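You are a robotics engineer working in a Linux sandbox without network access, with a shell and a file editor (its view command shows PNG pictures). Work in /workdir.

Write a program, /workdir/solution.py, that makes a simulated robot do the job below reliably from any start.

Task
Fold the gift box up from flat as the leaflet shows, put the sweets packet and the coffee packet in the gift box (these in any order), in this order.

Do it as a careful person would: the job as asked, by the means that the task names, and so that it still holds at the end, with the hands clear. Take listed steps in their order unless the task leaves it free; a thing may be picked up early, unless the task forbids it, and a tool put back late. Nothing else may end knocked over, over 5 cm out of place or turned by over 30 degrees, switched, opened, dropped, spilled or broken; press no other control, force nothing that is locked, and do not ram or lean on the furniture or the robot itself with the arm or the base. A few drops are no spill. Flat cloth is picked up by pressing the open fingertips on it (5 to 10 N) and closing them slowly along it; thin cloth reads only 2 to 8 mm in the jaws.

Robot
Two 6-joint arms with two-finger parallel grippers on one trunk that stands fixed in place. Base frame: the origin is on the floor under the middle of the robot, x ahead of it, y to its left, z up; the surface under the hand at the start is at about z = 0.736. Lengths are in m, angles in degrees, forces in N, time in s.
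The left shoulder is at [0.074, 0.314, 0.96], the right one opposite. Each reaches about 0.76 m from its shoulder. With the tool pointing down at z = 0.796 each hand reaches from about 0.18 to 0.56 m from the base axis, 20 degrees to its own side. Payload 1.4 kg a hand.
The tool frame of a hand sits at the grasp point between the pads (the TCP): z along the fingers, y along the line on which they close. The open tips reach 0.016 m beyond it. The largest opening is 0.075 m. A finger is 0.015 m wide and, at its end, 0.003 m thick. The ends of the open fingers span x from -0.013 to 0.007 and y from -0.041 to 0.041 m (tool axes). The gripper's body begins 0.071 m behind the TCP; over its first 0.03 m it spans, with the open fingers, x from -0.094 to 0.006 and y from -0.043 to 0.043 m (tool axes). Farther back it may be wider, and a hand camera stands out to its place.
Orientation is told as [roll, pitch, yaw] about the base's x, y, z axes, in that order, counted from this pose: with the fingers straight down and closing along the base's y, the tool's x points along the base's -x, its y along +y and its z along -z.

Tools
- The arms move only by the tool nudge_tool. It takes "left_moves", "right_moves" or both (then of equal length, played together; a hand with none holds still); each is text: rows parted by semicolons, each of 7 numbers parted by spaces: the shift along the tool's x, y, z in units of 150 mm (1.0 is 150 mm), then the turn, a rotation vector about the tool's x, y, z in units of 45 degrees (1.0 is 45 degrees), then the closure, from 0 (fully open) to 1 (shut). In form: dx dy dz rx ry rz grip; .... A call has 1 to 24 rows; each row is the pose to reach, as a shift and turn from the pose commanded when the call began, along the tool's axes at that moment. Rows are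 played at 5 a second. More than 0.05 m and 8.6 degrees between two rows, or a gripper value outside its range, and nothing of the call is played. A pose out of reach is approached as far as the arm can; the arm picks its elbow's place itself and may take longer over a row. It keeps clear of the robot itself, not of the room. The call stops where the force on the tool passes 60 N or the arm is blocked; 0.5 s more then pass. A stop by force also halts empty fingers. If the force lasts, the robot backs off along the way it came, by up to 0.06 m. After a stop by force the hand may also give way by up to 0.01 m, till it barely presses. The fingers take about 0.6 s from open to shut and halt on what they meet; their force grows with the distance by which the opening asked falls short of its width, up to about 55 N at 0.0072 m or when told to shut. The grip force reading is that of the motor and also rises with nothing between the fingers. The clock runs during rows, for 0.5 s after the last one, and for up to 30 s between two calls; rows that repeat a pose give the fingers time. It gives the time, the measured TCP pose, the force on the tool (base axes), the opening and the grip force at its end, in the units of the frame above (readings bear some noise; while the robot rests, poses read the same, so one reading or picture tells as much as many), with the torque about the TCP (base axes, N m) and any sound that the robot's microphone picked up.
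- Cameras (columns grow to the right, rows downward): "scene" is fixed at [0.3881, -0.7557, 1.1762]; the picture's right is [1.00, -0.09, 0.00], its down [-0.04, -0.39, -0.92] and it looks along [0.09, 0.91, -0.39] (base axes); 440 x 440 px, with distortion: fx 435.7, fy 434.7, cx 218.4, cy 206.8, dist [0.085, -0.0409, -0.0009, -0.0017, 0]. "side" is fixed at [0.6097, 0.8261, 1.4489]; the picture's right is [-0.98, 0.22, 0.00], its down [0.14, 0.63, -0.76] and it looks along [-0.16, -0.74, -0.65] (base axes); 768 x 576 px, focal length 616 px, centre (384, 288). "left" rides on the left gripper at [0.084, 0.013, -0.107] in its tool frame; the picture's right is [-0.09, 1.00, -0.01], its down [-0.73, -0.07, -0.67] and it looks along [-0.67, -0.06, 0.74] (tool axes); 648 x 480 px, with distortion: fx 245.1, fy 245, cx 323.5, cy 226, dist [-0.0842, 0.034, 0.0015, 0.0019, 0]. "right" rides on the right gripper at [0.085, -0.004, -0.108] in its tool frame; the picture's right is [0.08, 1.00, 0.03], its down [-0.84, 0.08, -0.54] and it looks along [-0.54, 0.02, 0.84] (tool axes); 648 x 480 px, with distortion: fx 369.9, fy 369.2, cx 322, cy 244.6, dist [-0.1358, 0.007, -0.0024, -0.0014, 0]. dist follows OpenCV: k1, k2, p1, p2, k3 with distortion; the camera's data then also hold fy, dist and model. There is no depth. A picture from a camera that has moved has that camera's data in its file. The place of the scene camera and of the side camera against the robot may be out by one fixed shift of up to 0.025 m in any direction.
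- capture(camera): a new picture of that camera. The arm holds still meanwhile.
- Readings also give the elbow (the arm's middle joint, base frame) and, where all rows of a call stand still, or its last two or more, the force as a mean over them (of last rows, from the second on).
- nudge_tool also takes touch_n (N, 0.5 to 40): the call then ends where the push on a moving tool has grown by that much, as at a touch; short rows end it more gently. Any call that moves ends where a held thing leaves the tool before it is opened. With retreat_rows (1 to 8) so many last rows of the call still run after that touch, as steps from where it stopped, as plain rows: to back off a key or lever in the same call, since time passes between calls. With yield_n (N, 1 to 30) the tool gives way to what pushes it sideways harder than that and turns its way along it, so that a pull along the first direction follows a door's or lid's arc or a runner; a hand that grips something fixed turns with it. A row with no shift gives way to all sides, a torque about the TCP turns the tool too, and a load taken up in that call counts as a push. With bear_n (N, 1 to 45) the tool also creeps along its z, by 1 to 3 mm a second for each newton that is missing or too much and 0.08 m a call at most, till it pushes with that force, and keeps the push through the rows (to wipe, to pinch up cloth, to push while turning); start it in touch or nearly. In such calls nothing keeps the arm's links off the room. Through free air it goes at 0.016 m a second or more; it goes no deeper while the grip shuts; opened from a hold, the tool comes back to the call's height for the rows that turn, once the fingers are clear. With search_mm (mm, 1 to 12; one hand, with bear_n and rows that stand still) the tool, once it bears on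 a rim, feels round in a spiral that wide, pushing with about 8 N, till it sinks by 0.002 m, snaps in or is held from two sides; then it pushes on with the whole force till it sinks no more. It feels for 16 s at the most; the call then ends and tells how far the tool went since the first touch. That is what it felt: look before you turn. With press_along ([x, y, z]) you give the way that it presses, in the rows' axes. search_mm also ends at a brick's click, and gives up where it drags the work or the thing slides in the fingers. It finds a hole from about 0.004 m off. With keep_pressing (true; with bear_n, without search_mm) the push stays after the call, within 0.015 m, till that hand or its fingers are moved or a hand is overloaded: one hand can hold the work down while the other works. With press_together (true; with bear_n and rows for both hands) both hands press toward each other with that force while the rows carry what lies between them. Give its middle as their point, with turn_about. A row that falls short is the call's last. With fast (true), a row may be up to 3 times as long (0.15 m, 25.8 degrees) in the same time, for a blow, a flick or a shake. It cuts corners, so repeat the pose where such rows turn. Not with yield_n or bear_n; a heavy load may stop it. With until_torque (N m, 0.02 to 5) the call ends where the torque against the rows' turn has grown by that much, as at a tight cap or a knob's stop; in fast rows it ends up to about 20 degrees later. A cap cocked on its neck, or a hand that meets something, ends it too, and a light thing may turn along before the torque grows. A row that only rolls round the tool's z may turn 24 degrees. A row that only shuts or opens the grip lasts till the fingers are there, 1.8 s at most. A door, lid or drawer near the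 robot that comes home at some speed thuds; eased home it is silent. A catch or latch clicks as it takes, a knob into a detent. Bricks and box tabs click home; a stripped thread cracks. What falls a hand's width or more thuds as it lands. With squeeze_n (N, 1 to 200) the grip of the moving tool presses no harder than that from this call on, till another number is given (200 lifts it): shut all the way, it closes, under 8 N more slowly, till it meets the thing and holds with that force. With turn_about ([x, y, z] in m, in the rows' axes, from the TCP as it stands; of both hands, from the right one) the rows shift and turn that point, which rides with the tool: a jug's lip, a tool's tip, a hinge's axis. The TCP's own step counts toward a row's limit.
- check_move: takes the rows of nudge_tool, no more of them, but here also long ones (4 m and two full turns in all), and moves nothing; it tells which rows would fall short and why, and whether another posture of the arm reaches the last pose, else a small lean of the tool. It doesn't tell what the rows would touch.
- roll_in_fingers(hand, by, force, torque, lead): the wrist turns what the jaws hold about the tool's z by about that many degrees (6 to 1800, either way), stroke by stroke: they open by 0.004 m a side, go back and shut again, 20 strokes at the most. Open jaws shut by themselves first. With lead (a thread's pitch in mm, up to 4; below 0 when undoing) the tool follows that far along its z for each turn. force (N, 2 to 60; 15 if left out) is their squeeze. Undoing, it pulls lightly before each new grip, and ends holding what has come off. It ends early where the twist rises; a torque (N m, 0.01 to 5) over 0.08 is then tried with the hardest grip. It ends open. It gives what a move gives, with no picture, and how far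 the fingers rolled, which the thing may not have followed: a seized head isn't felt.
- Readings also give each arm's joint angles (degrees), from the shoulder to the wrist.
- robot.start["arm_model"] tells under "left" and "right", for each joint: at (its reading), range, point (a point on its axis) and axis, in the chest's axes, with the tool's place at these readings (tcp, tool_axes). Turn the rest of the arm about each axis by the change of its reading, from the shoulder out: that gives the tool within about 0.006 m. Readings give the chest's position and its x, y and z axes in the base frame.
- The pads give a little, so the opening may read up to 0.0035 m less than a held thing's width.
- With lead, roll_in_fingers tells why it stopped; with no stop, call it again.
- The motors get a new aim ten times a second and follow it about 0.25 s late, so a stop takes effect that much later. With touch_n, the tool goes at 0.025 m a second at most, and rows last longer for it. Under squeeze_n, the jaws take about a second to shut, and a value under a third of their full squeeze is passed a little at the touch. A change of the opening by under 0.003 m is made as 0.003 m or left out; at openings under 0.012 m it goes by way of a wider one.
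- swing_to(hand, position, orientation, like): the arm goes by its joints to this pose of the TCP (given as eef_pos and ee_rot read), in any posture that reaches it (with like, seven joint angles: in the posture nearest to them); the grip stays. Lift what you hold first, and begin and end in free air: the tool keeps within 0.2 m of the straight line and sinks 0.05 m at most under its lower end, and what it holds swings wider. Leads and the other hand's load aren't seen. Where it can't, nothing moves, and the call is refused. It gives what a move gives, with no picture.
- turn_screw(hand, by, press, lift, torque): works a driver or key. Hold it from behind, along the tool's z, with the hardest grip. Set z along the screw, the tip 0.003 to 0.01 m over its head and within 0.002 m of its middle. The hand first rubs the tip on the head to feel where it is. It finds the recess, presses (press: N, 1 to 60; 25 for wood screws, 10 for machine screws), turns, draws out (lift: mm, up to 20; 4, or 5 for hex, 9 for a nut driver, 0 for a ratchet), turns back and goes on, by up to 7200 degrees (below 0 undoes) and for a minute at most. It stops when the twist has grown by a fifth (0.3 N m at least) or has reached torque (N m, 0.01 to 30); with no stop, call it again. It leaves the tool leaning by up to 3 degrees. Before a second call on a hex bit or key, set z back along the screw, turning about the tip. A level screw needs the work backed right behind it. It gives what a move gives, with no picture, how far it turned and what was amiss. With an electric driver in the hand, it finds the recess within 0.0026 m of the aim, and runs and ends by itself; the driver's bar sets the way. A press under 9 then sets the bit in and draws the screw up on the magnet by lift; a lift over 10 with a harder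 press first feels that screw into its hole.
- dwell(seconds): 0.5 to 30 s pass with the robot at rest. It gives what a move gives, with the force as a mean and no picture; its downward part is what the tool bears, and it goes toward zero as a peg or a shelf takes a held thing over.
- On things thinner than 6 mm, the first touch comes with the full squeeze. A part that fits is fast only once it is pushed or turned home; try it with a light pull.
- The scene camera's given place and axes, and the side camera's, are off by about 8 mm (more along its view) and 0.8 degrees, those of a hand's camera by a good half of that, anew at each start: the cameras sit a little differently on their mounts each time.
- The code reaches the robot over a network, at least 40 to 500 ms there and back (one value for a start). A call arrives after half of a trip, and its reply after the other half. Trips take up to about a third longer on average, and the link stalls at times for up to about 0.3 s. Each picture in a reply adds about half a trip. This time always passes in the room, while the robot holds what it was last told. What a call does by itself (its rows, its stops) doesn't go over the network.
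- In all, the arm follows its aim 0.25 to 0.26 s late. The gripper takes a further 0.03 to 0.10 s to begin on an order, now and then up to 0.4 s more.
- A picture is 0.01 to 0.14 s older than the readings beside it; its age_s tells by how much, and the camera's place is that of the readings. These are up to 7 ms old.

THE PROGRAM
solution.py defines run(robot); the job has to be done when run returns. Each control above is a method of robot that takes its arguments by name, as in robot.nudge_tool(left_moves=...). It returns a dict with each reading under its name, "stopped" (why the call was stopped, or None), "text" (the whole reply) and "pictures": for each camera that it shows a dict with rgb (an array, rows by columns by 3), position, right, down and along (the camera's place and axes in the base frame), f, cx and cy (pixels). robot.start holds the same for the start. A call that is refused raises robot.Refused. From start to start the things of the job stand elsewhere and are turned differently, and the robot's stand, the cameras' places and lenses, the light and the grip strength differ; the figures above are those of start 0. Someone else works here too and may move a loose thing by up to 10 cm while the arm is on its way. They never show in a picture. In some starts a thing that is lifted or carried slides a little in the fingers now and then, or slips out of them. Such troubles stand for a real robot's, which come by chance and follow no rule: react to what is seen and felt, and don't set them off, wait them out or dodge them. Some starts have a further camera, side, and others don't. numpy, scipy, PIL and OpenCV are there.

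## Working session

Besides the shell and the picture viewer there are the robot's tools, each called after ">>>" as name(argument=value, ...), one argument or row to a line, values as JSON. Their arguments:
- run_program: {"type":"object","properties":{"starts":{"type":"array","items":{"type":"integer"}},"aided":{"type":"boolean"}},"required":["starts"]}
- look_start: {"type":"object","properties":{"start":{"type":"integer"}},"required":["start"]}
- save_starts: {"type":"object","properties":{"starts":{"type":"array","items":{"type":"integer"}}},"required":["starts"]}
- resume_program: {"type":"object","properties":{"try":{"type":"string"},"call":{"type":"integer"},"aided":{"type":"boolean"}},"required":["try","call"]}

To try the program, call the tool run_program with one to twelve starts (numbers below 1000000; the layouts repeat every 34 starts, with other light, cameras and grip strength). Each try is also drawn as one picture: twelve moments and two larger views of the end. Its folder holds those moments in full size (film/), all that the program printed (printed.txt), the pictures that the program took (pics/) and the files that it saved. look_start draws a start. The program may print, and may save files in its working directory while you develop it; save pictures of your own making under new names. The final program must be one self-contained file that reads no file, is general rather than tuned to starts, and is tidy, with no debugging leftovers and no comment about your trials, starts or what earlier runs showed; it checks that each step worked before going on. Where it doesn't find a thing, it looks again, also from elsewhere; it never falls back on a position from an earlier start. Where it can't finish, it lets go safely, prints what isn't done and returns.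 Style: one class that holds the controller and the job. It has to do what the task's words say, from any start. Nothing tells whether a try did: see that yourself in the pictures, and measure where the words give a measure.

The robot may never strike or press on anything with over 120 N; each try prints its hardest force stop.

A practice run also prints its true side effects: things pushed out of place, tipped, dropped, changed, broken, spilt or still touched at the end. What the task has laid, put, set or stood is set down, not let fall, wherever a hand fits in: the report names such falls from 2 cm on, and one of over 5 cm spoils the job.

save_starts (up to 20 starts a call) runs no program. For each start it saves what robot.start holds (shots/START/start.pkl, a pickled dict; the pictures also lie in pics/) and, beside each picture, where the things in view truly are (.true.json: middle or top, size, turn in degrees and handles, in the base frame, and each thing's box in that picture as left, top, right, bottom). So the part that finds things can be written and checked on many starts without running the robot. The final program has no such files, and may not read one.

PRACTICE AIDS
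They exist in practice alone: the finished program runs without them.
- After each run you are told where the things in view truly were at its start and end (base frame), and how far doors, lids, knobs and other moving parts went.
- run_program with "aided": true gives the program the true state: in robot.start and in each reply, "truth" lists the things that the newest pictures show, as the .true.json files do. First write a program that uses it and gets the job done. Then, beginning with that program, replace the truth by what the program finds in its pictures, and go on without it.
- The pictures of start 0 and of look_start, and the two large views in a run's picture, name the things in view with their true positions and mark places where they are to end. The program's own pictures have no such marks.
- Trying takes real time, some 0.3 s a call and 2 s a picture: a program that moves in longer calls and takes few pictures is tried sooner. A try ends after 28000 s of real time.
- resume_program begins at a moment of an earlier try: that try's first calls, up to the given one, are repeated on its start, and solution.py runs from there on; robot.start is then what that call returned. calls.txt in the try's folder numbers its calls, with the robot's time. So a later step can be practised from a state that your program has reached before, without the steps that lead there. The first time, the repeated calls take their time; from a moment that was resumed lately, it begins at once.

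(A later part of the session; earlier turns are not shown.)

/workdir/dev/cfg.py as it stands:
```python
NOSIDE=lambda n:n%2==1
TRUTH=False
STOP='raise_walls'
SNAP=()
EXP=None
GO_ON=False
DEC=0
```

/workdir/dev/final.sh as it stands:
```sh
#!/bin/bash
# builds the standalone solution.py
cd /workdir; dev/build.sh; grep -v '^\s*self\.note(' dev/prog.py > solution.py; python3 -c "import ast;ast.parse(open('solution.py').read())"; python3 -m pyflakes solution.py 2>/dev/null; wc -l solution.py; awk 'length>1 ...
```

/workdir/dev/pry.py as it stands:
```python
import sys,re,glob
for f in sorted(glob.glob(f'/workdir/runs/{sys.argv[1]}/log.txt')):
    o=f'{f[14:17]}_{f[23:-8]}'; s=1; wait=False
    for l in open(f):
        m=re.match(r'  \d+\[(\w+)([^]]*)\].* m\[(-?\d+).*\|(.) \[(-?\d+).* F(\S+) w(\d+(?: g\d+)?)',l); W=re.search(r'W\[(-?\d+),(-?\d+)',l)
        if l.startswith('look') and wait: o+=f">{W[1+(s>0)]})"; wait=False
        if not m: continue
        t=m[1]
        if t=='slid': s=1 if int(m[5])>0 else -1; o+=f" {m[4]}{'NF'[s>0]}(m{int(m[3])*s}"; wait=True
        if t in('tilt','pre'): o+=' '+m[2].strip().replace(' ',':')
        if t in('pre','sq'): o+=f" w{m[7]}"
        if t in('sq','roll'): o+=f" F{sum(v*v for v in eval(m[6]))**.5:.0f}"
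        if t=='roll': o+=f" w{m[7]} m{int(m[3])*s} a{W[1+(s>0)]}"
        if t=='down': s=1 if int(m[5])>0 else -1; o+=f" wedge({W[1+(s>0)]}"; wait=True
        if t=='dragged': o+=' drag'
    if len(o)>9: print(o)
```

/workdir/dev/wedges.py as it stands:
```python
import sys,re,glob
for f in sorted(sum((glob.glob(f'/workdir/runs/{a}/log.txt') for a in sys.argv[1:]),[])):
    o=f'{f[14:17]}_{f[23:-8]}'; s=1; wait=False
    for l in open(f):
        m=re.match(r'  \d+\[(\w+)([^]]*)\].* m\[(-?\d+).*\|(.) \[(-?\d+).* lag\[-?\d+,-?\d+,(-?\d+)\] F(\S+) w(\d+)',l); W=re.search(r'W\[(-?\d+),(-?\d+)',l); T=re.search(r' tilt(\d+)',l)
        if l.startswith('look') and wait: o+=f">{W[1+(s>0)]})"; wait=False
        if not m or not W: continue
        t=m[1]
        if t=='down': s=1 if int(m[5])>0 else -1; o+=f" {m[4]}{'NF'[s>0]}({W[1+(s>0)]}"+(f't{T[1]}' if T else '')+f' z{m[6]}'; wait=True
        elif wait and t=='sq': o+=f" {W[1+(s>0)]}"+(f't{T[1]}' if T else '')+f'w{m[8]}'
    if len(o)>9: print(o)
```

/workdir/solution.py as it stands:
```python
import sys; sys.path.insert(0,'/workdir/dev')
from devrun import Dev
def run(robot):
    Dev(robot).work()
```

>>> run_program(
  starts=[22,13,14,41,20],
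  aided=true,
)

```text
start 22: the program ran to its end; ended at 606 s after 322 calls; force stops 0; side effects: giftbox back is still touched; picture: runs/090_start22/film.png
truly, at the start (base frame, m): gift box middle [0.367, -0.139, 0.747], turned -86.0 degrees; sweets packet middle [0.348, 0.305, 0.76], turned -14.0 degrees; gift box inside top [0.371, -0.139, 0.748], turned -86.0 degrees; coffee packet middle [0.245, -0.373, 0.762], turned -18.0 degrees; gift box right front ear middle [0.282, -0.28, 0.747], turned to 0.0 degrees (shut 90.0, open 0.0); gift box left front ear middle [0.263, -0.011, 0.747], turned to 0.0 degrees (shut 90.0, open 0.0); gift box right outer wall middle [0.376, -0.276, 0.747], turned to 0.0 degrees (shut 90.0, open 0.0); gift box left wall top middle [0.355, 0.031, 0.747], turned to 0.0 degrees (shut 90.0, open 0.0); gift box left inner wall middle [0.353, 0.062, 0.747], turned to 0.0 degrees (shut 90.0, open 0.0); gift box right wall top middle [0.378, -0.308, 0.747], turned to 0.0 degrees (shut 90.0, open 0.0); gift box left outer wall middle [0.357, -0.002, 0.747], turned to 0.0 degrees (shut 90.0, open 0.0); gift box front wall middle [0.271, -0.145, 0.747], turned to 0.0 degrees (shut 90.0, open 0.0); gift box right inner wall middle [0.38, -0.34, 0.747], turned to 0.0 degrees (shut 90.0, open 0.0); gift box right back ear middle [0.47, -0.267, 0.747], turned to 0.0 degrees (shut 90.0, open 0.0); gift box left back ear middle [0.452, 0.002, 0.747], turned to 0.0 degrees (shut 90.0, open 0.0); gift box back wall middle [0.462, -0.132, 0.747], turned to 0.0 degrees (shut 90.0, open 0.0)
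truly, at the end (base frame, m): gift box middle [0.395, 0.001, 0.747], turned -90.0 degrees; sweets packet middle [0.384, 0.371, 0.76], turned 2.0 degrees; gift box inside top [0.399, 0.001, 0.748], turned -90.0 degrees; coffee packet middle [0.245, -0.373, 0.762], turned -18.0 degrees; gift box back wall middle [0.462, 0.001, 0.776], turned to 89.4 degrees (shut 90.0, open 0.0); gift box right back ear middle [0.462, -0.134, 0.775], turned to 0.2 degrees (shut 90.0, open 0.0); gift box right outer wall middle [0.395, -0.137, 0.747], turned to 0.0 degrees (shut 90.0, open 0.0); gift box right wall top middle [0.395, -0.169, 0.747], turned to 0.0 degrees (shut 90.0, open 0.0); gift box front wall middle [0.326, 0.001, 0.776], turned to 84.6 degrees (shut 90.0, open 0.0); gift box right front ear middle [0.323, -0.134, 0.774], turned to -6.8 degrees (shut 90.0, open 0.0); gift box right inner wall middle [0.395, -0.201, 0.747], turned to -0.0 degrees (shut 90.0, open 0.0); gift box left back ear middle [0.462, 0.136, 0.775], turned to 0.0 degrees (shut 90.0, open 0.0); gift box left inner wall middle [0.395, 0.202, 0.747], turned to 0.0 degrees (shut 90.0, open 0.0); gift box left wall top middle [0.395, 0.171, 0.747], turned to -0.0 degrees (shut 90.0, open 0.0); gift box left front ear middle [0.322, 0.135, 0.774], turned to -6.8 degrees (shut 90.0, open 0.0); gift box left outer wall middle [0.395, 0.138, 0.747], turned to 0.0 degrees (shut 90.0, open 0.0)
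truly, parts that move: gift box right front ear turns from 90 (shut) to 0 (open) degrees: 0 at the start, -20.1 to 0.1 on the way, -6.8 at the end; gift box left front ear turns from 90 (shut) to 0 (open) degrees: 0 at the start, -20.1 to 0.1 on the way, -6.8 at the end; gift box right outer wall turns from 90 (shut) to 0 (open) degrees: 0 at the start, 0 to 2.3 on the way, 0 at the end; gift box left wall top turns from 90 (shut) to 0 (open) degrees: 0 at the start, 0 to 0 on the way, -0 at the end; gift box left inner wall turns from 90 (shut) to 0 (open) degrees: 0 at the start, 0 to 0 on the way, 0 at the end; gift box right wall top turns from 90 (shut) to 0 (open) degrees: 0 at the start, -0.1 to 0 on the way, 0 at the end; gift box left outer wall turns from 90 (shut) to 0 (open) degrees: 0 at the start, 0 to 1.4 on the way, 0 at the end; gift box front wall turns from 90 (shut) to 0 (open) degrees: 0 at the start, 0 to 145.5 on the way, 84.6 at the end

start 13: the program ran to its end; ended at 280 s after 153 calls; force stops 0; side effects: giftbox back is still touched; picture: runs/090_start13/film.png
truly, at the start (base frame, m): gift box middle [0.413, 0.05, 0.75], turned -40.0 degrees; sweets packet middle [0.377, 0.351, 0.765], turned -178.0 degrees; gift box inside top [0.416, 0.053, 0.752], turned -40.0 degrees; coffee packet middle [0.428, -0.286, 0.767], turned 20.0 degrees; gift box left outer wall middle [0.309, 0.139, 0.75], turned to 0.0 degrees (shut 90.0, open 0.0); gift box left wall top middle [0.284, 0.16, 0.75], turned to 0.0 degrees (shut 90.0, open 0.0); gift box left inner wall middle [0.26, 0.181, 0.75], turned to 0.0 degrees (shut 90.0, open 0.0); gift box left back ear middle [0.372, 0.209, 0.75], turned to 0.0 degrees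 (shut 90.0, open 0.0); gift box left front ear middle [0.25, 0.066, 0.75], turned to 0.0 degrees (shut 90.0, open 0.0); gift box back wall middle [0.475, 0.123, 0.75], turned to 0.0 degrees (shut 90.0, open 0.0); gift box front wall middle [0.351, -0.023, 0.75], turned to 0.0 degrees (shut 90.0, open 0.0); gift box right outer wall middle [0.518, -0.039, 0.75], turned to 0.0 degrees (shut 90.0, open 0.0); gift box right back ear middle [0.577, 0.035, 0.75], turned to 0.0 degrees (shut 90.0, open 0.0); gift box right front ear middle [0.455, -0.109, 0.75], turned to 0.0 degrees (shut 90.0, open 0.0); gift box right wall top middle [0.543, -0.06, 0.75], turned to 0.0 degrees (shut 90.0, open 0.0); gift box right inner wall middle [0.567, -0.08, 0.75], turned to 0.0 degrees (shut 90.0, open 0.0)
truly, at the end (base frame, m): gift box middle [0.376, -0.004, 0.75], turned -92.0 degrees; sweets packet middle [0.388, 0.357, 0.765], turned 179.0 degrees; gift box inside top [0.38, -0.004, 0.752], turned -92.0 degrees; coffee packet middle [0.373, -0.374, 0.767], turned -2.0 degrees; gift box back wall middle [0.444, -0.006, 0.779], turned to 86.7 degrees (shut 90.0, open 0.0); gift box right back ear middle [0.439, -0.141, 0.778], turned to 0.1 degrees (shut 90.0, open 0.0); gift box right outer wall middle [0.371, -0.141, 0.75], turned to 0.0 degrees (shut 90.0, open 0.0); gift box right wall top middle [0.369, -0.174, 0.75], turned to 0.1 degrees (shut 90.0, open 0.0); gift box front wall middle [0.308, -0.001, 0.779], turned to 87.3 degrees (shut 90.0, open 0.0); gift box right inner wall middle [0.368, -0.206, 0.75], turned to 0.0 degrees (shut 90.0, open 0.0); gift box right front ear middle [0.297, -0.135, 0.778], turned to -11.8 degrees (shut 90.0, open 0.0); gift box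 left inner wall middle [0.383, 0.198, 0.75], turned to -0.0 degrees (shut 90.0, open 0.0); gift box left back ear middle [0.449, 0.128, 0.778], turned to 0.1 degrees (shut 90.0, open 0.0); gift box left front ear middle [0.307, 0.133, 0.778], turned to -11.8 degrees (shut 90.0, open 0.0); gift box left wall top middle [0.382, 0.166, 0.75], turned to 0.0 degrees (shut 90.0, open 0.0); gift box left outer wall middle [0.381, 0.133, 0.75], turned to 0.0 degrees (shut 90.0, open 0.0)
truly, parts that move: gift box left outer wall turns from 90 (shut) to 0 (open) degrees: 0 at the start, -0.1 to 0.7 on the way, 0 at the end; gift box left wall top turns from 90 (shut) to 0 (open) degrees: 0 at the start, 0 to 0 on the way, 0 at the end; gift box left inner wall turns from 90 (shut) to 0 (open) degrees: 0 at the start, 0 to 0 on the way, -0 at the end; gift box left back ear turns from 90 (shut) to 0 (open) degrees: 0 at the start, 0 to 0.2 on the way, 0.1 at the end; gift box left front ear turns from 90 (shut) to 0 (open) degrees: 0 at the start, -28.4 to 0 on the way, -11.8 at the end; gift box back wall turns from 90 (shut) to 0 (open) degrees: 0 at the start, 0 to 112.1 on the way, 86.7 at the end; gift box front wall turns from 90 (shut) to 0 (open) degrees: 0 at the start, 0 to 148.8 on the way, 87.3 at the end; gift box right outer wall turns from 90 (shut) to 0 (open) degrees: 0 at the start, -0.1 to 0.3 on the way, 0 at the end

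start 14: the program ran to its end; ended at 319 s after 175 calls; force stops 0; side effects: giftbox back is still touched; picture: runs/090_start14/film.png
truly, at the start (base frame, m): gift box middle [0.437, 0.045, 0.75], turned -106.0 degrees; sweets packet middle [0.256, 0.36, 0.763], turned -143.0 degrees; gift box inside top [0.441, 0.044, 0.752], turned -106.0 degrees; coffee packet middle [0.495, -0.343, 0.766], turned -29.0 degrees; gift box left front ear middle [0.383, 0.201, 0.75], turned to 0.0 degrees (shut 90.0, open 0.0); gift box right front ear middle [0.31, -0.059, 0.75], turned to 0.0 degrees (shut 90.0, open 0.0); gift box right inner wall middle [0.383, -0.149, 0.75], turned to 0.0 degrees (shut 90.0, open 0.0); gift box right wall top middle [0.391, -0.118, 0.75], turned to 0.0 degrees (shut 90.0, open 0.0); gift box right outer wall middle [0.4, -0.087, 0.75], turned to 0.0 degrees (shut 90.0, open 0.0); gift box front wall middle [0.345, 0.071, 0.75], turned to 0.0 degrees (shut 90.0, open 0.0); gift box left outer wall middle [0.474, 0.178, 0.75], turned to 0.0 degrees (shut 90.0, open 0.0); gift box left wall top middle [0.483, 0.209, 0.75], turned to 0.0 degrees (shut 90.0, open 0.0); gift box left inner wall middle [0.492, 0.24, 0.75], turned to 0.0 degrees (shut 90.0, open 0.0); gift box right back ear middle [0.492, -0.11, 0.75], turned to 0.0 degrees (shut 90.0, open 0.0); gift box left back ear middle [0.564, 0.15, 0.75], turned to 0.0 degrees (shut 90.0, open 0.0); gift box back wall middle [0.529, 0.02, 0.75], turned to 0.0 degrees (shut 90.0, open 0.0)
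truly, at the end (base frame, m): gift box middle [0.402, -0.002, 0.75], turned -91.0 degrees; sweets packet middle [0.456, 0.365, 0.763], turned 179.0 degrees; gift box inside top [0.406, -0.002, 0.752], turned -91.0 degrees; coffee packet middle [0.452, -0.365, 0.766], turned 1.0 degrees; gift box back wall middle [0.47, -0.002, 0.779], turned to 88.3 degrees (shut 90.0, open 0.0); gift box right back ear middle [0.468, -0.137, 0.778], turned to 0.0 degrees (shut 90.0, open 0.0); gift box right outer wall middle [0.401, -0.139, 0.75], turned to 0.0 degrees (shut 90.0, open 0.0); gift box right wall top middle [0.401, -0.172, 0.75], turned to 0.0 degrees (shut 90.0, open 0.0); gift box front wall middle [0.334, -0.001, 0.779], turned to 86.3 degrees (shut 90.0, open 0.0); gift box right front ear middle [0.329, -0.135, 0.778], turned to -6.9 degrees (shut 90.0, open 0.0); gift box right inner wall middle [0.4, -0.203, 0.75], turned to 0.0 degrees (shut 90.0, open 0.0); gift box left back ear middle [0.471, 0.132, 0.778], turned to -0.0 degrees (shut 90.0, open 0.0); gift box left inner wall middle [0.404, 0.2, 0.75], turned to 0.0 degrees (shut 90.0, open 0.0); gift box left front ear middle [0.332, 0.133, 0.778], turned to -6.9 degrees (shut 90.0, open 0.0); gift box left wall top middle [0.404, 0.168, 0.75], turned to -0.0 degrees (shut 90.0, open 0.0); gift box left outer wall middle [0.404, 0.136, 0.75], turned to 0.0 degrees (shut 90.0, open 0.0)
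truly, parts that move: gift box left front ear turns from 90 (shut) to 0 (open) degrees: 0 at the start, -20.2 to 0 on the way, -6.9 at the end; gift box right front ear turns from 90 (shut) to 0 (open) degrees: 0 at the start, -20.2 to 0.1 on the way, -6.9 at the end; gift box right inner wall turns from 90 (shut) to 0 (open) degrees: 0 at the start, 0 to 0 on the way, 0 at the end; gift box right wall top turns from 90 (shut) to 0 (open) degrees: 0 at the start, 0 to 0 on the way, 0 at the end; gift box right outer wall turns from 90 (shut) to 0 (open) degrees: 0 at the start, 0 to 0.2 on the way, 0 at the end; gift box front wall turns from 90 (shut) to 0 (open) degrees: 0 at the start, 0 to 146.2 on the way, 86.3 at the end; gift box left outer wall turns from 90 (shut) to 0 (open) degrees: 0 at the start, 0 to 0.3 on the way, 0 at the end; gift box left wall top turns from 90 (shut) to 0 (open) degrees: 0 at the start, 0 to 0 on the way, -0 at the end

start 41: the program ran to its end; ended at 336 s after 194 calls; force stops 0; side effects: giftbox back is still touched; picture: runs/090_start41/film.png
truly, at the start (base frame, m): gift box middle [0.497, -0.104, 0.735], turned -66.0 degrees; sweets packet middle [0.42, 0.241, 0.749], turned -172.0 degrees; gift box inside top [0.501, -0.102, 0.737], turned -66.0 degrees; coffee packet middle [0.451, -0.468, 0.752], turned -84.0 degrees; gift box right front ear middle [0.465, -0.265, 0.735], turned to 0.0 degrees (shut 90.0, open 0.0); gift box left front ear middle [0.356, -0.019, 0.735], turned to 0.0 degrees (shut 90.0, open 0.0); gift box front wall middle [0.409, -0.142, 0.735], turned to 0.0 degrees (shut 90.0, open 0.0); gift box left inner wall middle [0.416, 0.081, 0.735], turned to 0.0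 degrees (shut 90.0, open 0.0); gift box left wall top middle [0.429, 0.052, 0.735], turned to 0.0 degrees (shut 90.0, open 0.0); gift box right outer wall middle [0.552, -0.23, 0.735], turned to 0.0 degrees (shut 90.0, open 0.0); gift box left outer wall middle [0.442, 0.022, 0.735], turned to 0.0 degrees (shut 90.0, open 0.0); gift box right wall top middle [0.565, -0.259, 0.735], turned to 0.0 degrees (shut 90.0, open 0.0); gift box right inner wall middle [0.578, -0.289, 0.735], turned to 0.0 degrees (shut 90.0, open 0.0); gift box left back ear middle [0.529, 0.057, 0.735], turned to 0.0 degrees (shut 90.0, open 0.0); gift box right back ear middle [0.637, -0.189, 0.735], turned to 0.0 degrees (shut 90.0, open 0.0); gift box back wall middle [0.585, -0.065, 0.735], turned to 0.0 degrees (shut 90.0, open 0.0)
truly, at the end (base frame, m): gift box middle [0.39, -0.004, 0.735], turned -92.0 degrees; sweets packet middle [0.4, 0.36, 0.749], turned 178.0 degrees; gift box inside top [0.394, -0.004, 0.737], turned -92.0 degrees; coffee packet middle [0.451, -0.468, 0.752], turned -84.0 degrees; gift box back wall middle [0.457, -0.007, 0.764], turned to 88.2 degrees (shut 90.0, open 0.0); gift box right back ear middle [0.452, -0.141, 0.763], turned to 0.9 degrees (shut 90.0, open 0.0); gift box right outer wall middle [0.385, -0.142, 0.735], turned to 0.0 degrees (shut 90.0, open 0.0); gift box right wall top middle [0.384, -0.174, 0.735], turned to -0.0 degrees (shut 90.0, open 0.0); gift box front wall middle [0.321, -0.002, 0.764], turned to 85.7 degrees (shut 90.0, open 0.0); gift box right front ear middle [0.312, -0.136, 0.762], turned to -7.9 degrees (shut 90.0, open 0.0); gift box right inner wall middle [0.383, -0.206, 0.735], turned to 0.0 degrees (shut 90.0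, open 0.0); gift box left back ear middle [0.462, 0.128, 0.763], turned to 0.0 degrees (shut 90.0, open 0.0); gift box left inner wall middle [0.398, 0.197, 0.735], turned to -0.0 degrees (shut 90.0, open 0.0); gift box left front ear middle [0.322, 0.133, 0.762], turned to -7.9 degrees (shut 90.0, open 0.0); gift box left wall top middle [0.396, 0.166, 0.735], turned to 0.0 degrees (shut 90.0, open 0.0); gift box left outer wall middle [0.395, 0.133, 0.735], turned to 0.0 degrees (shut 90.0, open 0.0)
truly, parts that move: gift box right front ear turns from 90 (shut) to 0 (open) degrees: 0 at the start, -23 to 0 on the way, -7.9 at the end; gift box left front ear turns from 90 (shut) to 0 (open) degrees: 0 at the start, -23 to 0 on the way, -7.9 at the end; gift box front wall turns from 90 (shut) to 0 (open) degrees: 0 at the start, 0 to 147 on the way, 85.7 at the end; gift box left inner wall turns from 90 (shut) to 0 (open) degrees: 0 at the start, 0 to 0 on the way, -0 at the end; gift box left wall top turns from 90 (shut) to 0 (open) degrees: 0 at the start, 0 to 0 on the way, 0 at the end; gift box right outer wall turns from 90 (shut) to 0 (open) degrees: 0 at the start, 0 to 1.6 on the way, 0 at the end; gift box left outer wall turns from 90 (shut) to 0 (open) degrees: 0 at the start, 0 to 1.8 on the way, 0 at the end; gift box right wall top turns from 90 (shut) to 0 (open) degrees: 0 at the start, 0 to 0 on the way, -0 at the end

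start 20: the program ran to its end; ended at 251 s after 164 calls; force stops 0; side effects: giftbox back is still touched; picture: runs/090_start20/film.png
truly, at the start (base frame, m): gift box middle [0.456, -0.147, 0.736], turned -112.0 degrees; sweets packet middle [0.537, 0.13, 0.749], turned -17.0 degrees; gift box inside top [0.459, -0.148, 0.738], turned -112.0 degrees; coffee packet middle [0.274, -0.425, 0.752], turned -147.0 degrees; gift box right inner wall middle [0.38, -0.334, 0.736], turned to 0.0 degrees (shut 90.0, open 0.0); gift box right wall top middle [0.392, -0.304, 0.736], turned to 0.0 degrees (shut 90.0, open 0.0); gift box right outer wall middle [0.404, -0.274, 0.736], turned to 0.0 degrees (shut 90.0, open 0.0); gift box right front ear middle [0.318, -0.236, 0.736], turned to 0.0 degrees (shut 90.0, open 0.0); gift box right back ear middle [0.493, -0.307, 0.736], turned to 0.0 degrees (shut 90.0, open 0.0); gift box front wall middle [0.367, -0.111, 0.736], turned to 0.0 degrees (shut 90.0, open 0.0); gift box back wall middle [0.544, -0.182, 0.736], turned to 0.0 degrees (shut 90.0, open 0.0); gift box left outer wall middle [0.507, -0.019, 0.736], turned to 0.0 degrees (shut 90.0, open 0.0); gift box left front ear middle [0.419, 0.014, 0.736], turned to 0.0 degrees (shut 90.0, open 0.0); leaflet middle [0.734, -0.224, 0.867], turned -89.0 degrees; gift box left back ear middle [0.593, -0.057, 0.736], turned to 0.0 degrees (shut 90.0, open 0.0); gift box left wall top middle [0.519, 0.011, 0.736], turned to 0.0 degrees (shut 90.0, open 0.0)
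truly, at the end (base frame, m): gift box middle [0.383, 0.002, 0.736], turned -91.0 degrees; sweets packet middle [0.39, 0.367, 0.749], turned 0.0 degrees; gift box inside top [0.387, 0.002, 0.738], turned -91.0 degrees; coffee packet middle [0.274, -0.425, 0.752], turned -147.0 degrees; gift box back wall middle [0.451, 0.0, 0.765], turned to 86.7 degrees (shut 90.0, open 0.0); gift box right back ear middle [0.448, -0.134, 0.764], turned to 0.0 degrees (shut 90.0, open 0.0); gift box right outer wall middle [0.38, -0.136, 0.736], turned to 0.0 degrees (shut 90.0, open 0.0); gift box right wall top middle [0.379, -0.168, 0.736], turned to 0.0 degrees (shut 90.0, open 0.0); gift box front wall middle [0.314, 0.004, 0.765], turned to 84.4 degrees (shut 90.0, open 0.0); gift box right inner wall middle [0.378, -0.2, 0.736], turned to 0.0 degrees (shut 90.0, open 0.0); gift box right front ear middle [0.308, -0.131, 0.763], turned to -6.2 degrees (shut 90.0, open 0.0); gift box left inner wall middle [0.388, 0.204, 0.736], turned to 0.0 degrees (shut 90.0, open 0.0); gift box left front ear middle [0.314, 0.138, 0.763], turned to -6.2 degrees (shut 90.0, open 0.0); gift box left back ear middle [0.454, 0.135, 0.764], turned to 0.1 degrees (shut 90.0, open 0.0); gift box left wall top middle [0.387, 0.172, 0.736], turned to -0.0 degrees (shut 90.0, open 0.0); gift box left outer wall middle [0.386, 0.139, 0.736], turned to 0.0 degrees (shut 90.0, open 0.0)
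truly, parts that move: gift box right inner wall turns from 90 (shut) to 0 (open) degrees: 0 at the start, 0 to 0 on the way, 0 at the end; gift box right wall top turns from 90 (shut) to 0 (open) degrees: 0 at the start, 0 to 0 on the way, 0 at the end; gift box right outer wall turns from 90 (shut) to 0 (open) degrees: 0 at the start, 0 to 0.8 on the way, 0 at the end; gift box right front ear turns from 90 (shut) to 0 (open) degrees: 0 at the start, -19.7 to 0 on the way, -6.2 at the end; gift box right back ear turns from 90 (shut) to 0 (open) degrees: 0 at the start, 0 to 0.2 on the way, 0 at the end; gift box front wall turns from 90 (shut) to 0 (open) degrees: 0 at the start, 0 to 145.6 on the way, 84.4 at the end; gift box back wall turns from 90 (shut) to 0 (open) degrees: 0 at the start, 0 to 113 on the way, 86.7 at the end; gift box left outer wall turns from 90 (shut) to 0 (open) degrees: 0 at the start, 0 to 0.8 on the way, 0 at the end
```

```bash
cd /workdir && python3 dev/pry.py '090*' | sed 's/) \([rl]\)/)\n\1/g'; grep -h "PRINT\|GAVE\|^time" runs/090*/log.txt; python3 dev/wedges.py '090*'
```

```text
090_13 lN(m-1 c-10 c-26 w74 g14 w74 g12 F31 F31 w69 g15 m0 a41>19) wedge(17 w31 g17 F6>60)
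lF(m0 c-40 c-8 w67 g15 w67 g14 F31 F33 w64 g16 m1 a38>15) wedge(17 w29 g20 F7>60)
090_14 drag lF(m0 c-40 c-44 w70 g15 w70 g14 F32 F27 w54 g16 m0 a35>12) wedge(14 w23 g27 F6>63)
lN(m0 c-43 c-38 w68 g13 w67 g12 F32 F30 w54 g15 m0 a34>15) wedge(14 w22 g18 F3>58)
090_20 rN(m0 c-38 c-43 w71 g16 w71 g15 F32 F29 w46 g0 m3 a14>12) wedge(14 w22 g20 F5>60)
rF(m0 c-33 c-29 w64 g16 w64 g15 F32 F32 w54 g15 m0 a31>6)
rF(m0 c-27 c-27 w64 g17 w64 g15 F33 F34 w54 g16 m0 a42>14) wedge(18 w27 g15 F6>61)
090_22 rF(m0 c9 c-38 w68 g14 w68 g12 F31 F32 w44 g0 m0 a0>1)
rF(m0 c-42 c-41 w68 g11 w67 g15 F37 F34 w45 g0 m0 a0>1)
rF(m0 c-39 c-41 w70 g11 w70 g16 F43 F26 w43 g0 m-2 a0>0)
rF(m0 c-43 c-37 w67 g12 w67 g11 F41 F29 w45 g0 m0 a0>1)
rF(m0 c27 c-21 w65 g12 w64 g16 F44 F29 w46 g0 m0 a1>3)
rF(m0 c-44 c-39 w67 g12 w67 g12 F41 F29 w54 g21 m0 a35>10)
rF(m0 c-44 c-37 w67 g12 w67 g10 F42 F29 w52 g22 m-1 a47>25) wedge(24 w31 g6 F4>63)
lN(m-3 c11 c-34 w58 g10 w55 g11 F48 F43 w43 g0 m-4 a0>0)
lN(m0 c15 c-9 w61 g6 w56 g14 F33 F32 w44 g0 m-1 a0>0)
rN(m0 c-10 c-37 w72 g12 w71 g10 F37 F32 w44 g0 m0 a0>0)
rN(m0 c1 c-29 w68 g10 w67 g15 F47 F40 w54 g24 m-4 a33>10)
rN(m0 c-5 c-28 w73 g10 w72 g13 F48 F40 w52 g24 m0 a48>18) wedge(22 w26 g6 F5>61)
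090_41 drag lN(m-6 c-7 c-18 w74 g12 w74 g11 F32 F29 w46 g0 m-6 a0>0)
rN(m0 c-14 c-49 w71 g16 w70 g14 F39 F32 w44 g0 m2 a10>7)
rN(m-4 c21 c-36 w64 g12 w64 g10 F36 F33 w53 g18 m-7 a43>17) wedge(20 w30 g10 F6>59)
lF(m0 c-48 c-9 w71 g10 w70 g16 F37 F25 w44 g0 m0 a9>8)
lF(m0 c-50 c-17 w73 g10 w73 g15 F36 F27 w53 g17 m-1 a44>18) wedge(21 w26 g19 F9>60)
time 279 real 345 cpu 11
time 317 real 393 cpu 14
time 250 real 340 cpu 14
time 604 real 740 cpu 26
time 335 real 422 cpu 14
090_13 lN(17 z-2 22w31>60) lF(17 z2 21w29>60)
090_14 lF(14 z-1 21w23>63) lN(14 z1 23w22>58)
090_20 rN(14 z0 20w22>60) rF(18 z0 25w27>61)
090_22 rF(24 z2 30w31>63) rN(22 z0 30w26>61)
090_41 lN(20 z-1 28w30>59) lF(21 z2 28w26>60)
```

```bash
cd /workdir; sed -i "s/^STOP=.*/STOP=None/" dev/cfg.py; dev/final.sh; cp solution.py tmp/fallback_091.py; cat src/c_sight.py
```

```text
1527 solution.py
    # ---------------------------------------------------------------- the estimate

    def table(self):
        return self.state[SLOT["table"]][0]

    def angle(self, *crease):
        return self.state[SLOT[crease]][0]

    def place(self):
        """The x, y and yaw of the box."""
        return self.state[SLOT["box"]]

    def on_table(self, place):
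        return pose((place[0], place[1], self.table()), rot(place[2] * Z))

    def assume(self, name, value, spread):
        """Replaces what is known of a quantity."""
        slot = SLOT[name]
        self.state[slot] = value
        self.covariance[slot] = self.covariance[:, slot] = 0
        self.covariance[slot, slot] = np.square(spread)

    def doubt(self, creases, likely, possible):
        """Notes that some creases have been worked on: the next look tries all their possible angles."""
        if not self.is_locked(creases[0]):
            self.doubts[tuple(creases)] = possible
            for crease, angle in zip(creases, likely):
                self.assume(crease, angle, 30)

    def is_locked(self, crease):
        """The tabs of an end hold its own creases, and those of the long walls."""
        return bool(self.locked) if crease[0] == "wall" else crease[-1] in self.locked

    def note_locked(self, side):
        self.locked.add(side)
        self.doubts = {creases: angles for creases, angles in self.doubts.items() if not self.is_locked(creases[0])}
        for crease in filter(self.is_locked, CREASES):
            self.assume(crease, {"top": 83, "inner": 96}.get(crease[0], 89), 1)

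    def panel_frames(self):
        """The frame of each panel, and the twists by which the estimated quantities move it."""
        box = self.on_table(self.place())
        twists = np.zeros((len(self.state), 6))
        twists[SLOT["box"]] = slide_twists(X), slide_twists(Y), turn_twists(box[:3, 3], Z)
        twists[SLOT["table"]] = slide_twists(Z)
        found = {"floor": (box, twists)}
        for name, panel in list(PANELS.items())[1:]:
            frame, twists = found[panel.parent][0], found[panel.parent][1].copy()
            twists[SLOT[name]] = turn_twists(carry(frame, panel.point), frame[:3, :3] @ panel.axis)
            found[name] = frame @ hinged(panel.point, panel.axis * self.angle(*name)), twists
        return [np.array(part) for part in zip(*found.values())]

    def camera(self, view):
        """The true frame of a view's camera, and the twists by which the estimated quantities move it."""
        frame, twists = view.frame, np.zeros((len(self.state), 6))
        if view.name in SIDES:
            joints = view.joints + self.offsets(view.name) + self.state[SLOT["play", view.name]]
            tool, joint_twists = self.forward(view.name, joints)
            frame = tool @ self.arms[view.name].camera
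            twists[SLOT["offsets", view.name]] = twists[SLOT["play", view.name]] = joint_twists
        shift, turn = self.state[SLOT["mount", view.name]].reshape(2, 3)
        frame = frame @ pose(shift, rot(turn))
        axes = frame[:3, :3].T
        twists[SLOT["mount", view.name]] = *slide_twists(axes), *turn_twists(frame[:3, 3], axes)
        return frame, twists

    def update(self, prior, findings, reach):
        """One robust least-squares step from the prior state; gives the covariance that goes with it."""
        slopes, errors, spreads = (np.concatenate([getattr(finding, name) for finding in findings])
                                   for name in ("slopes", "errors", "spreads"))
        weighted = slopes.T / (spreads ** 2 * (1 + (errors / (reach / 4 + spreads / 4)) ** 2))
        known = np.linalg.inv(self.covariance)
        covariance = np.linalg.inv(known + weighted @ slopes)
        self.state += covariance @ (weighted @ errors - known @ (self.state - prior))
        return (covariance + covariance.T) / 2

    # ---------------------------------------------------------------- pictures

    def capture(self, name):
        camera = SIDE_NAME.get(name, name)
        return self.view(name, self.listen(self.robot.capture(camera=camera))["pictures"][camera])

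    def view(self, name, picture):
        """The lens and place of a picture, and maps of its colours relative to the grey of the table."""
        view = SimpleNamespace(
            name=name, tips=None, distortion=picture.get("dist", np.zeros(5)),
            focal=np.array([picture["f"], picture.get("fy", picture["f"])]),
            centre=np.array([picture["cx"], picture["cy"]]),
            frame=pose_from_axes(picture["position"], [picture[axis] for axis in ("right", "down", "along")]))
        if name in SIDES:
            tool = view.frame @ inverse(self.arms[name].camera)
            view.joints = self.backward(name, tool, self.read_joints(name), 0)[0]
        rgb = cv2.GaussianBlur(np.float32(picture["rgb"]), (0, 0), 0.7)
        if name not in SIDES:
            self.black_out_arms(view, rgb)
        grid = np.array([list(product(range(300, 600, 10), range(-450, 450, 10), [self.table()]))])
        greys = sample(rgb, project(view, self.camera(view)[0], grid))[0]
        greys = greys[(greys[:, 0] < 1.35 * greys[:, 1]) & (greys[:, 1] > 45)]
        if len(greys) > 60:
            self.whites[name] = np.median(greys[greys[:, 1] > 0.6 * np.percentile(greys[:, 1], 80)], axis=0)
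        red, green, blue = np.moveaxis(rgb / self.whites.get(name, 150), -1, 0)
        view.light = np.maximum(red, green)
        view.chroma = red - green
        view.tones = np.log(green + 0.15), 4.5 * np.log((red + 0.15) / (blue + 0.15))
        redness = view.chroma / (red + green + 0.12)
        blueness = (blue - green) / (blue + green + 0.12)
        lit = view.light > 0.3

        def evidence(mask):
            return np.float32(np.where(mask, 1, -1 * lit))

        def patches(mask):
            return cv2.morphologyEx(np.uint8(mask), cv2.MORPH_CLOSE, disc(2))

        pink = (redness < 0.36) & (blueness > -0.2 * redness) & (blueness < 1.4 * redness) & (red > 0.4)
        view.colours = {"box": evidence(redness > 0.29),
                        "sweets": sum(evidence(patches(pink & (redness > least))) for least in (0.033, 0.06)) / 2,
                        "coffee": evidence(patches((redness < -0.055) & (blueness < 0.04)))}
        around = disc(4 if name in SIDES else 2)
        closed = cv2.morphologyEx(redness, cv2.MORPH_CLOSE, around)
        brighter = cv2.morphologyEx(green, cv2.MORPH_TOPHAT, around) / (green + 0.05)
        view.cuts = np.minimum((closed - redness) / (np.abs(closed) + 0.05), brighter) * (closed > 0.29)
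        if name in SIDES and self.table_edge is None:
            view.tips = self.find_fingertips(view)
        return view

    def black_out_arms(self, view, rgb):
        """Darkens the arms' links in a fixed camera's picture, so that they do not pass for table."""
        camera = self.camera(view)[0]
        for side in SIDES:
            tool, (_, shoulder, elbow, wrist, *_), axes = self.skeleton(side, self.read_joints(side))
            forearm = elbow + FOREARM_OFFSET * np.cross(unit(wrist - elbow), axes[2])
            links = np.linspace((shoulder, forearm, wrist), (elbow, wrist, carry(tool, -80 * Z)), 12)
            for point in np.vstack(links[1:-1]):
                radius = 42 * view.focal[0] / max(100, carry(inverse(camera), point)[2])
                cv2.circle(rgb, np.int32(project(view, camera, point)).tolist(), int(radius), 0, -1)

    def find_fingertips(self, view):
        """The pixels of the two dark, open fingertips in a hand's picture."""
        mount = self.arms[view.name].camera
        size = int(view.focal[0] * 0.14)
        tips = []
        for left, top in np.int32(project(view, mount, TIP_CORNERS) - size):
            window = view.light[max(top, 0):top + 3 * size, max(left, 0):left + 2 * size]
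            if window.shape != (3 * size, 2 * size):
                return None
            dark, bright = np.percentile(window[2 * size:], 15), np.percentile(window[:size // 2], 30)
            mask = cv2.morphologyEx(np.uint8(window < (dark + bright) / 2), cv2.MORPH_OPEN, np.ones((3, 3)))
            count, labels, stats, _ = cv2.connectedComponentsWithStats(mask)
            if count < 2 or bright < dark + 0.25:
                return None
            rows, columns = np.nonzero(labels == 1 + stats[1:, cv2.CC_STAT_AREA].argmax())
            if rows.min() < 3:
                return None
            tips.append((left + columns[rows <= rows.min() + 2].mean(), top + rows.min() - 0.5))
        return np.array(tips)

    @staticmethod
    def point_finding(view, camera, points, pixels, twists, spread):
        """How far some points lie from the pixels at which they were seen."""
        shown = project(view, camera, points)
        slopes = np.stack([project(view, camera, points + axis) - shown for axis in (X, Y, Z)], -1).reshape(-1, 3)
        good = (length(slopes) > 0) & (length(slopes) < 100) & (pixels.ravel() > -1000)
        return SimpleNamespace(slopes=(wrenches(np.repeat(points, 2, axis=0), unit(slopes)) @ twists.T)[good],
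                               errors=(pixels - shown).ravel()[good] / length(slopes[good]),
                               spreads=np.full(good.sum(), spread))

    def fingertip_finding(self, view):
        camera, twists = self.camera(view)
        slot = SLOT["mount", view.name]
        shift, turn = self.state[slot].reshape(2, 3)
        tool = camera @ inverse(self.arms[view.name].camera @ pose(shift, rot(turn)))
        twists[np.setdiff1d(range(len(twists)), slot)] = 0
        return self.point_finding(view, camera, carry(tool, TIP_CORNERS), view.tips, -twists, 1.5)

    def edge_finding(self, view, reach, skipped=()):
        """How far the visible rims of the box lie from the picture's edges.

        Against the table a rim shows as a step out of the red, against other card as the light line
        of its cut edge.
        """
        frames, twists = self.panel_frames()
        camera, camera_twists = self.camera(view)
        eye = camera[:3, 3]
        turns = frames[RIM.panel, :3, :3]
        points = np.einsum("nij,nj->ni", turns, RIM.place) + frames[RIM.panel, :3, 3]
        along, normal, sight = np.einsum("nij,nj->ni", turns, RIM.along), turns[:, :, 2], unit(eye - points)
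        front = np.sign(np.sum(normal * sight, axis=1, keepdims=True))
        outward = unit(np.cross(along, sight)) * front
        distance = length(eye - points)
        beside = points + outward * np.maximum(4.5, 3 * distance / view.focal[0])[:, None]
        backed = np.isfinite(self.first_hit(frames, eye, beside))
        cut_shows = RIM.cut & (np.sum(np.cross(along, normal) * sight, axis=1) > 0.3)
        trusted = np.array([not set(panel.creases) & set(skipped) for panel in PANELS.values()])
        used = (self.first_hit(frames, eye, points) > distance - 2.5) & (cut_shows | ~backed) & trusted[RIM.panel]
        points = points + CARD / 2 * normal * front * ~backed[:, None]

        pixels = project(view, camera, points)
        direction = project(view, camera, points + outward) - pixels
        scale = np.clip(length(direction), 0.1, 5)
        span = int(min(2 * reach * scale.max(), 90)) + 3
        steps = np.arange(-span, span + 1) / 2

        def profile(image, shift=0):
            return sample(image, pixels[:, None] + unit(direction)[:, None] * (steps + shift)[:, None])

        colour = view.colours["box"]
        fall = (profile(view.chroma, -1) - profile(view.chroma, 1)) / (np.abs(profile(view.chroma, -3)) + 0.05)
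        fall *= (profile(colour, -3) > 0.5) & (profile(colour, 3) < -0.5)
        share = np.abs(steps) / np.maximum(reach * scale, 1.5)[:, None]
        response = np.where(backed[:, None], profile(view.cuts), fall / 2) * (share <= 1) * (1 - 0.3 * share)
        found = used & (response.max(axis=1) > 0.1)
        in_sight = (np.abs(profile(colour, -3) * profile(colour, 3)) > 0.2)[:, span]
        missed = used & ~found & in_sight
        slopes = np.einsum("nk,nsk->ns", wrenches(points, outward)[found], twists[RIM.panel[found]] - camera_twists)
        return SimpleNamespace(slopes=slopes, errors=(steps[response.argmax(axis=1)] / scale)[found],
                               spreads=3 * np.hypot(0.6 / scale[found], 0.7),
                               found=found.sum(), missed=np.where(backed, 0.3, 1)[missed].sum())

    @staticmethod
    def first_hit(frames, eye, points):
        """How far rays from an eye toward some points go until they meet a panel."""
        nearest, rays = np.full(len(points), np.inf), unit(points - eye)
        for frame, panel in zip(frames, PANELS.values()):
            start, ways = carry(inverse(frame), eye), rays @ frame[:3, :3]
            distance = (CARD / 2 - start[2]) / (ways[:, 2] + 1e-12)
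            inward = np.cross(Z, np.roll(panel.corners, -1, axis=0) - panel.corners)
            inside = ((start + ways * distance[:, None]) @ inward.T >= np.sum(panel.corners * inward, axis=1)).all(1)
            nearest = np.where(inside & (distance > 0), np.minimum(nearest, distance), nearest)
        return nearest

    def match(self, views, colour, solids, guess, span, turn_span, cell=4):
        """The place near a guess at which a thing best covers its colour, and how well (1 for each view)."""
        extent = length(np.vstack(solids)).max()
        size, shifts = int((extent + 120) / cell), int(span / cell)
        steps = np.arange(-size - shifts, size + shifts + 1) * cell
        grid = np.concatenate(np.meshgrid(guess[0] + steps, guess[1] + steps, self.table()), axis=-1)
        cameras = [self.camera(view)[0] for view in views]
        maps = [sample(view.colours[colour], project(view, camera, grid)) for view, camera in zip(views, cameras)]
        best, best_score = guess, -np.inf
        for yaw in guess[2] + np.linspace(-turn_span, turn_span, 2 * int(turn_span * RAD * extent / cell / 3.5) + 3):
            scores = 0
            for camera, evidence in zip(cameras, maps):
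                eye, stencil = camera[:3, 3], np.zeros((2 * size + 1,) * 2, np.float32)
                for solid in solids:
                    rays = carry(self.on_table((*guess[:2], yaw)), solid) - eye
                    shadow = eye + rays * (self.table() - eye[2]) / np.minimum(rays[:, 2:], -20)
                    corners = np.int32(((shadow[:, :2] - guess[:2]) / cell + size) * 16)
                    cv2.fillConvexPoly(stencil, cv2.convexHull(corners), 1, shift=4)
                stencil = 2 * stencil - cv2.dilate(stencil, disc(extent / 7 / cell))
                scores = scores + cv2.matchTemplate(evidence, stencil / np.abs(stencil).sum(), cv2.TM_CCORR)
            _, score, _, cells = cv2.minMaxLoc(scores)
            if score > best_score:
                best, best_score = np.r_[guess[:2] + (np.array(cells) - shifts) * cell, yaw], score
        return best, best_score

    def match_box(self, views, span, turn_span):
        frames = self.panel_frames()[0]
        solids = [carry(inverse(frames[0]) @ frame, panel.corners) for frame, panel in zip(frames, PANELS.values())]
        return self.match(views, "box", solids, self.place(), span, turn_span)

    def locate_box(self, span=120, turn_span=24, aligning=False):
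        """Fits the estimate to the newest views, and tells what share of the box's rims they show.

        While the cameras are still being aligned, each view is first searched by itself.
        """
        for side in SIDES:
            self.assume(("play", side), 0, FIRST_SPREAD[SLOT["play", side]])
        for crease in CREASES:
            self.covariance[SLOT[crease], SLOT[crease]] += 9 * (self.angle(*crease) > 3 and not self.is_locked(crease))
        self.assume("box", self.match_box(self.views, span, turn_span)[0], (50, 50, 20))
        prior = self.state.copy()

        def refine(reach, skipped=()):
            edges = [self.edge_finding(view, reach, skipped) for view in self.views]
            tips = [self.fingertip_finding(view) for view in self.views if view.tips is not None]
            return self.update(prior, edges + tips, reach)

        def tally(slot=None, angles=None):
            if slot is not None:
                self.state[slot] = angles
            edges = [self.edge_finding(view, 3) for view in self.views]
            return np.sum([(finding.found, finding.missed) for finding in edges], axis=0)

        if aligning:
            self.update(prior, [self.outline_finding(view) for view in self.views], 200)
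            for reach in (24, 18, 14):
                refine(reach)
        for reach in (10, 7):
            refine(reach, sum(self.doubts, ()))
        for creases, possible in self.doubts.items():
            slot = np.concatenate([SLOT[crease] for crease in creases])
            self.state[slot] = prior[slot] = max(possible, key=lambda angles: tally(slot, angles) @ (1, -1))
        self.doubts = {}
        self.covariance = [refine(reach) for reach in (6, 4, 3)][-1]
        found, missed = tally()
        return found / (found + missed + 10)

    def outline_finding(self, view):
        """How far the blank lies from where one view alone shows it."""
        seen, score = self.match_box([view], 100, 10)
        camera, camera_twists = self.camera(view)
        frames, twists = self.panel_frames()
        corners = PANELS["floor"].corners
        return self.point_finding(view, camera, carry(frames[0], corners),
                                  project(view, camera, carry(self.on_table(seen), corners)),
                                  twists[0] - camera_twists, 4 if score > 0.3 else 100)

    def locate_table_edge(self, nearest, farthest):
        """Finds the line along the table across which its colour changes most: how clearly, its x, its slope."""
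        xs, ys = np.meshgrid(np.arange(nearest - 4, farthest + 4, 2), np.arange(-500, 500, 8))
        lines = []
        for slope in np.arange(-0.22, 0.22, 0.01):
            grid, scores = np.dstack([xs + slope * ys, ys, np.full(xs.shape, self.table())]), 0
            for view in self.views:
                pixels = project(view, self.camera(view)[0], grid)
                tones = np.dstack([cv2.medianBlur(sample(tone, pixels), 5) for tone in view.tones])
                table, no_card = sample(view.colours["box"] < 0, pixels), sample(view.colours["box"] < 1, pixels)
                step = np.clip(length(tones[:, 4:] - tones[:, :-4]) - 0.1, 0, 0.3)
                scores = scores + np.mean(step * table[:, 4:] * no_card[:, :-4], axis=0)
            scores = np.convolve(scores, np.ones(3) / 3, "same")
            lines.append((scores.max(), xs[0, 2 + scores.argmax()], slope))
        return max(lines)

    def locate_packet(self, name, views, guess, span):
        """Where the views show a packet best, and how well."""
        solid = np.array(list(product((-0.5, 0.5), (-0.5, 0.5), (0, 1)))) * PACKETS[name]
        rough = self.match(views, name, [solid], np.array(guess, float), span, 90)[0]
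        closer = self.match(views, name, [solid], rough, 24, 90, cell=2)[0]
        return self.match(views, name, [solid], closer, 6, 9, cell=1)
```

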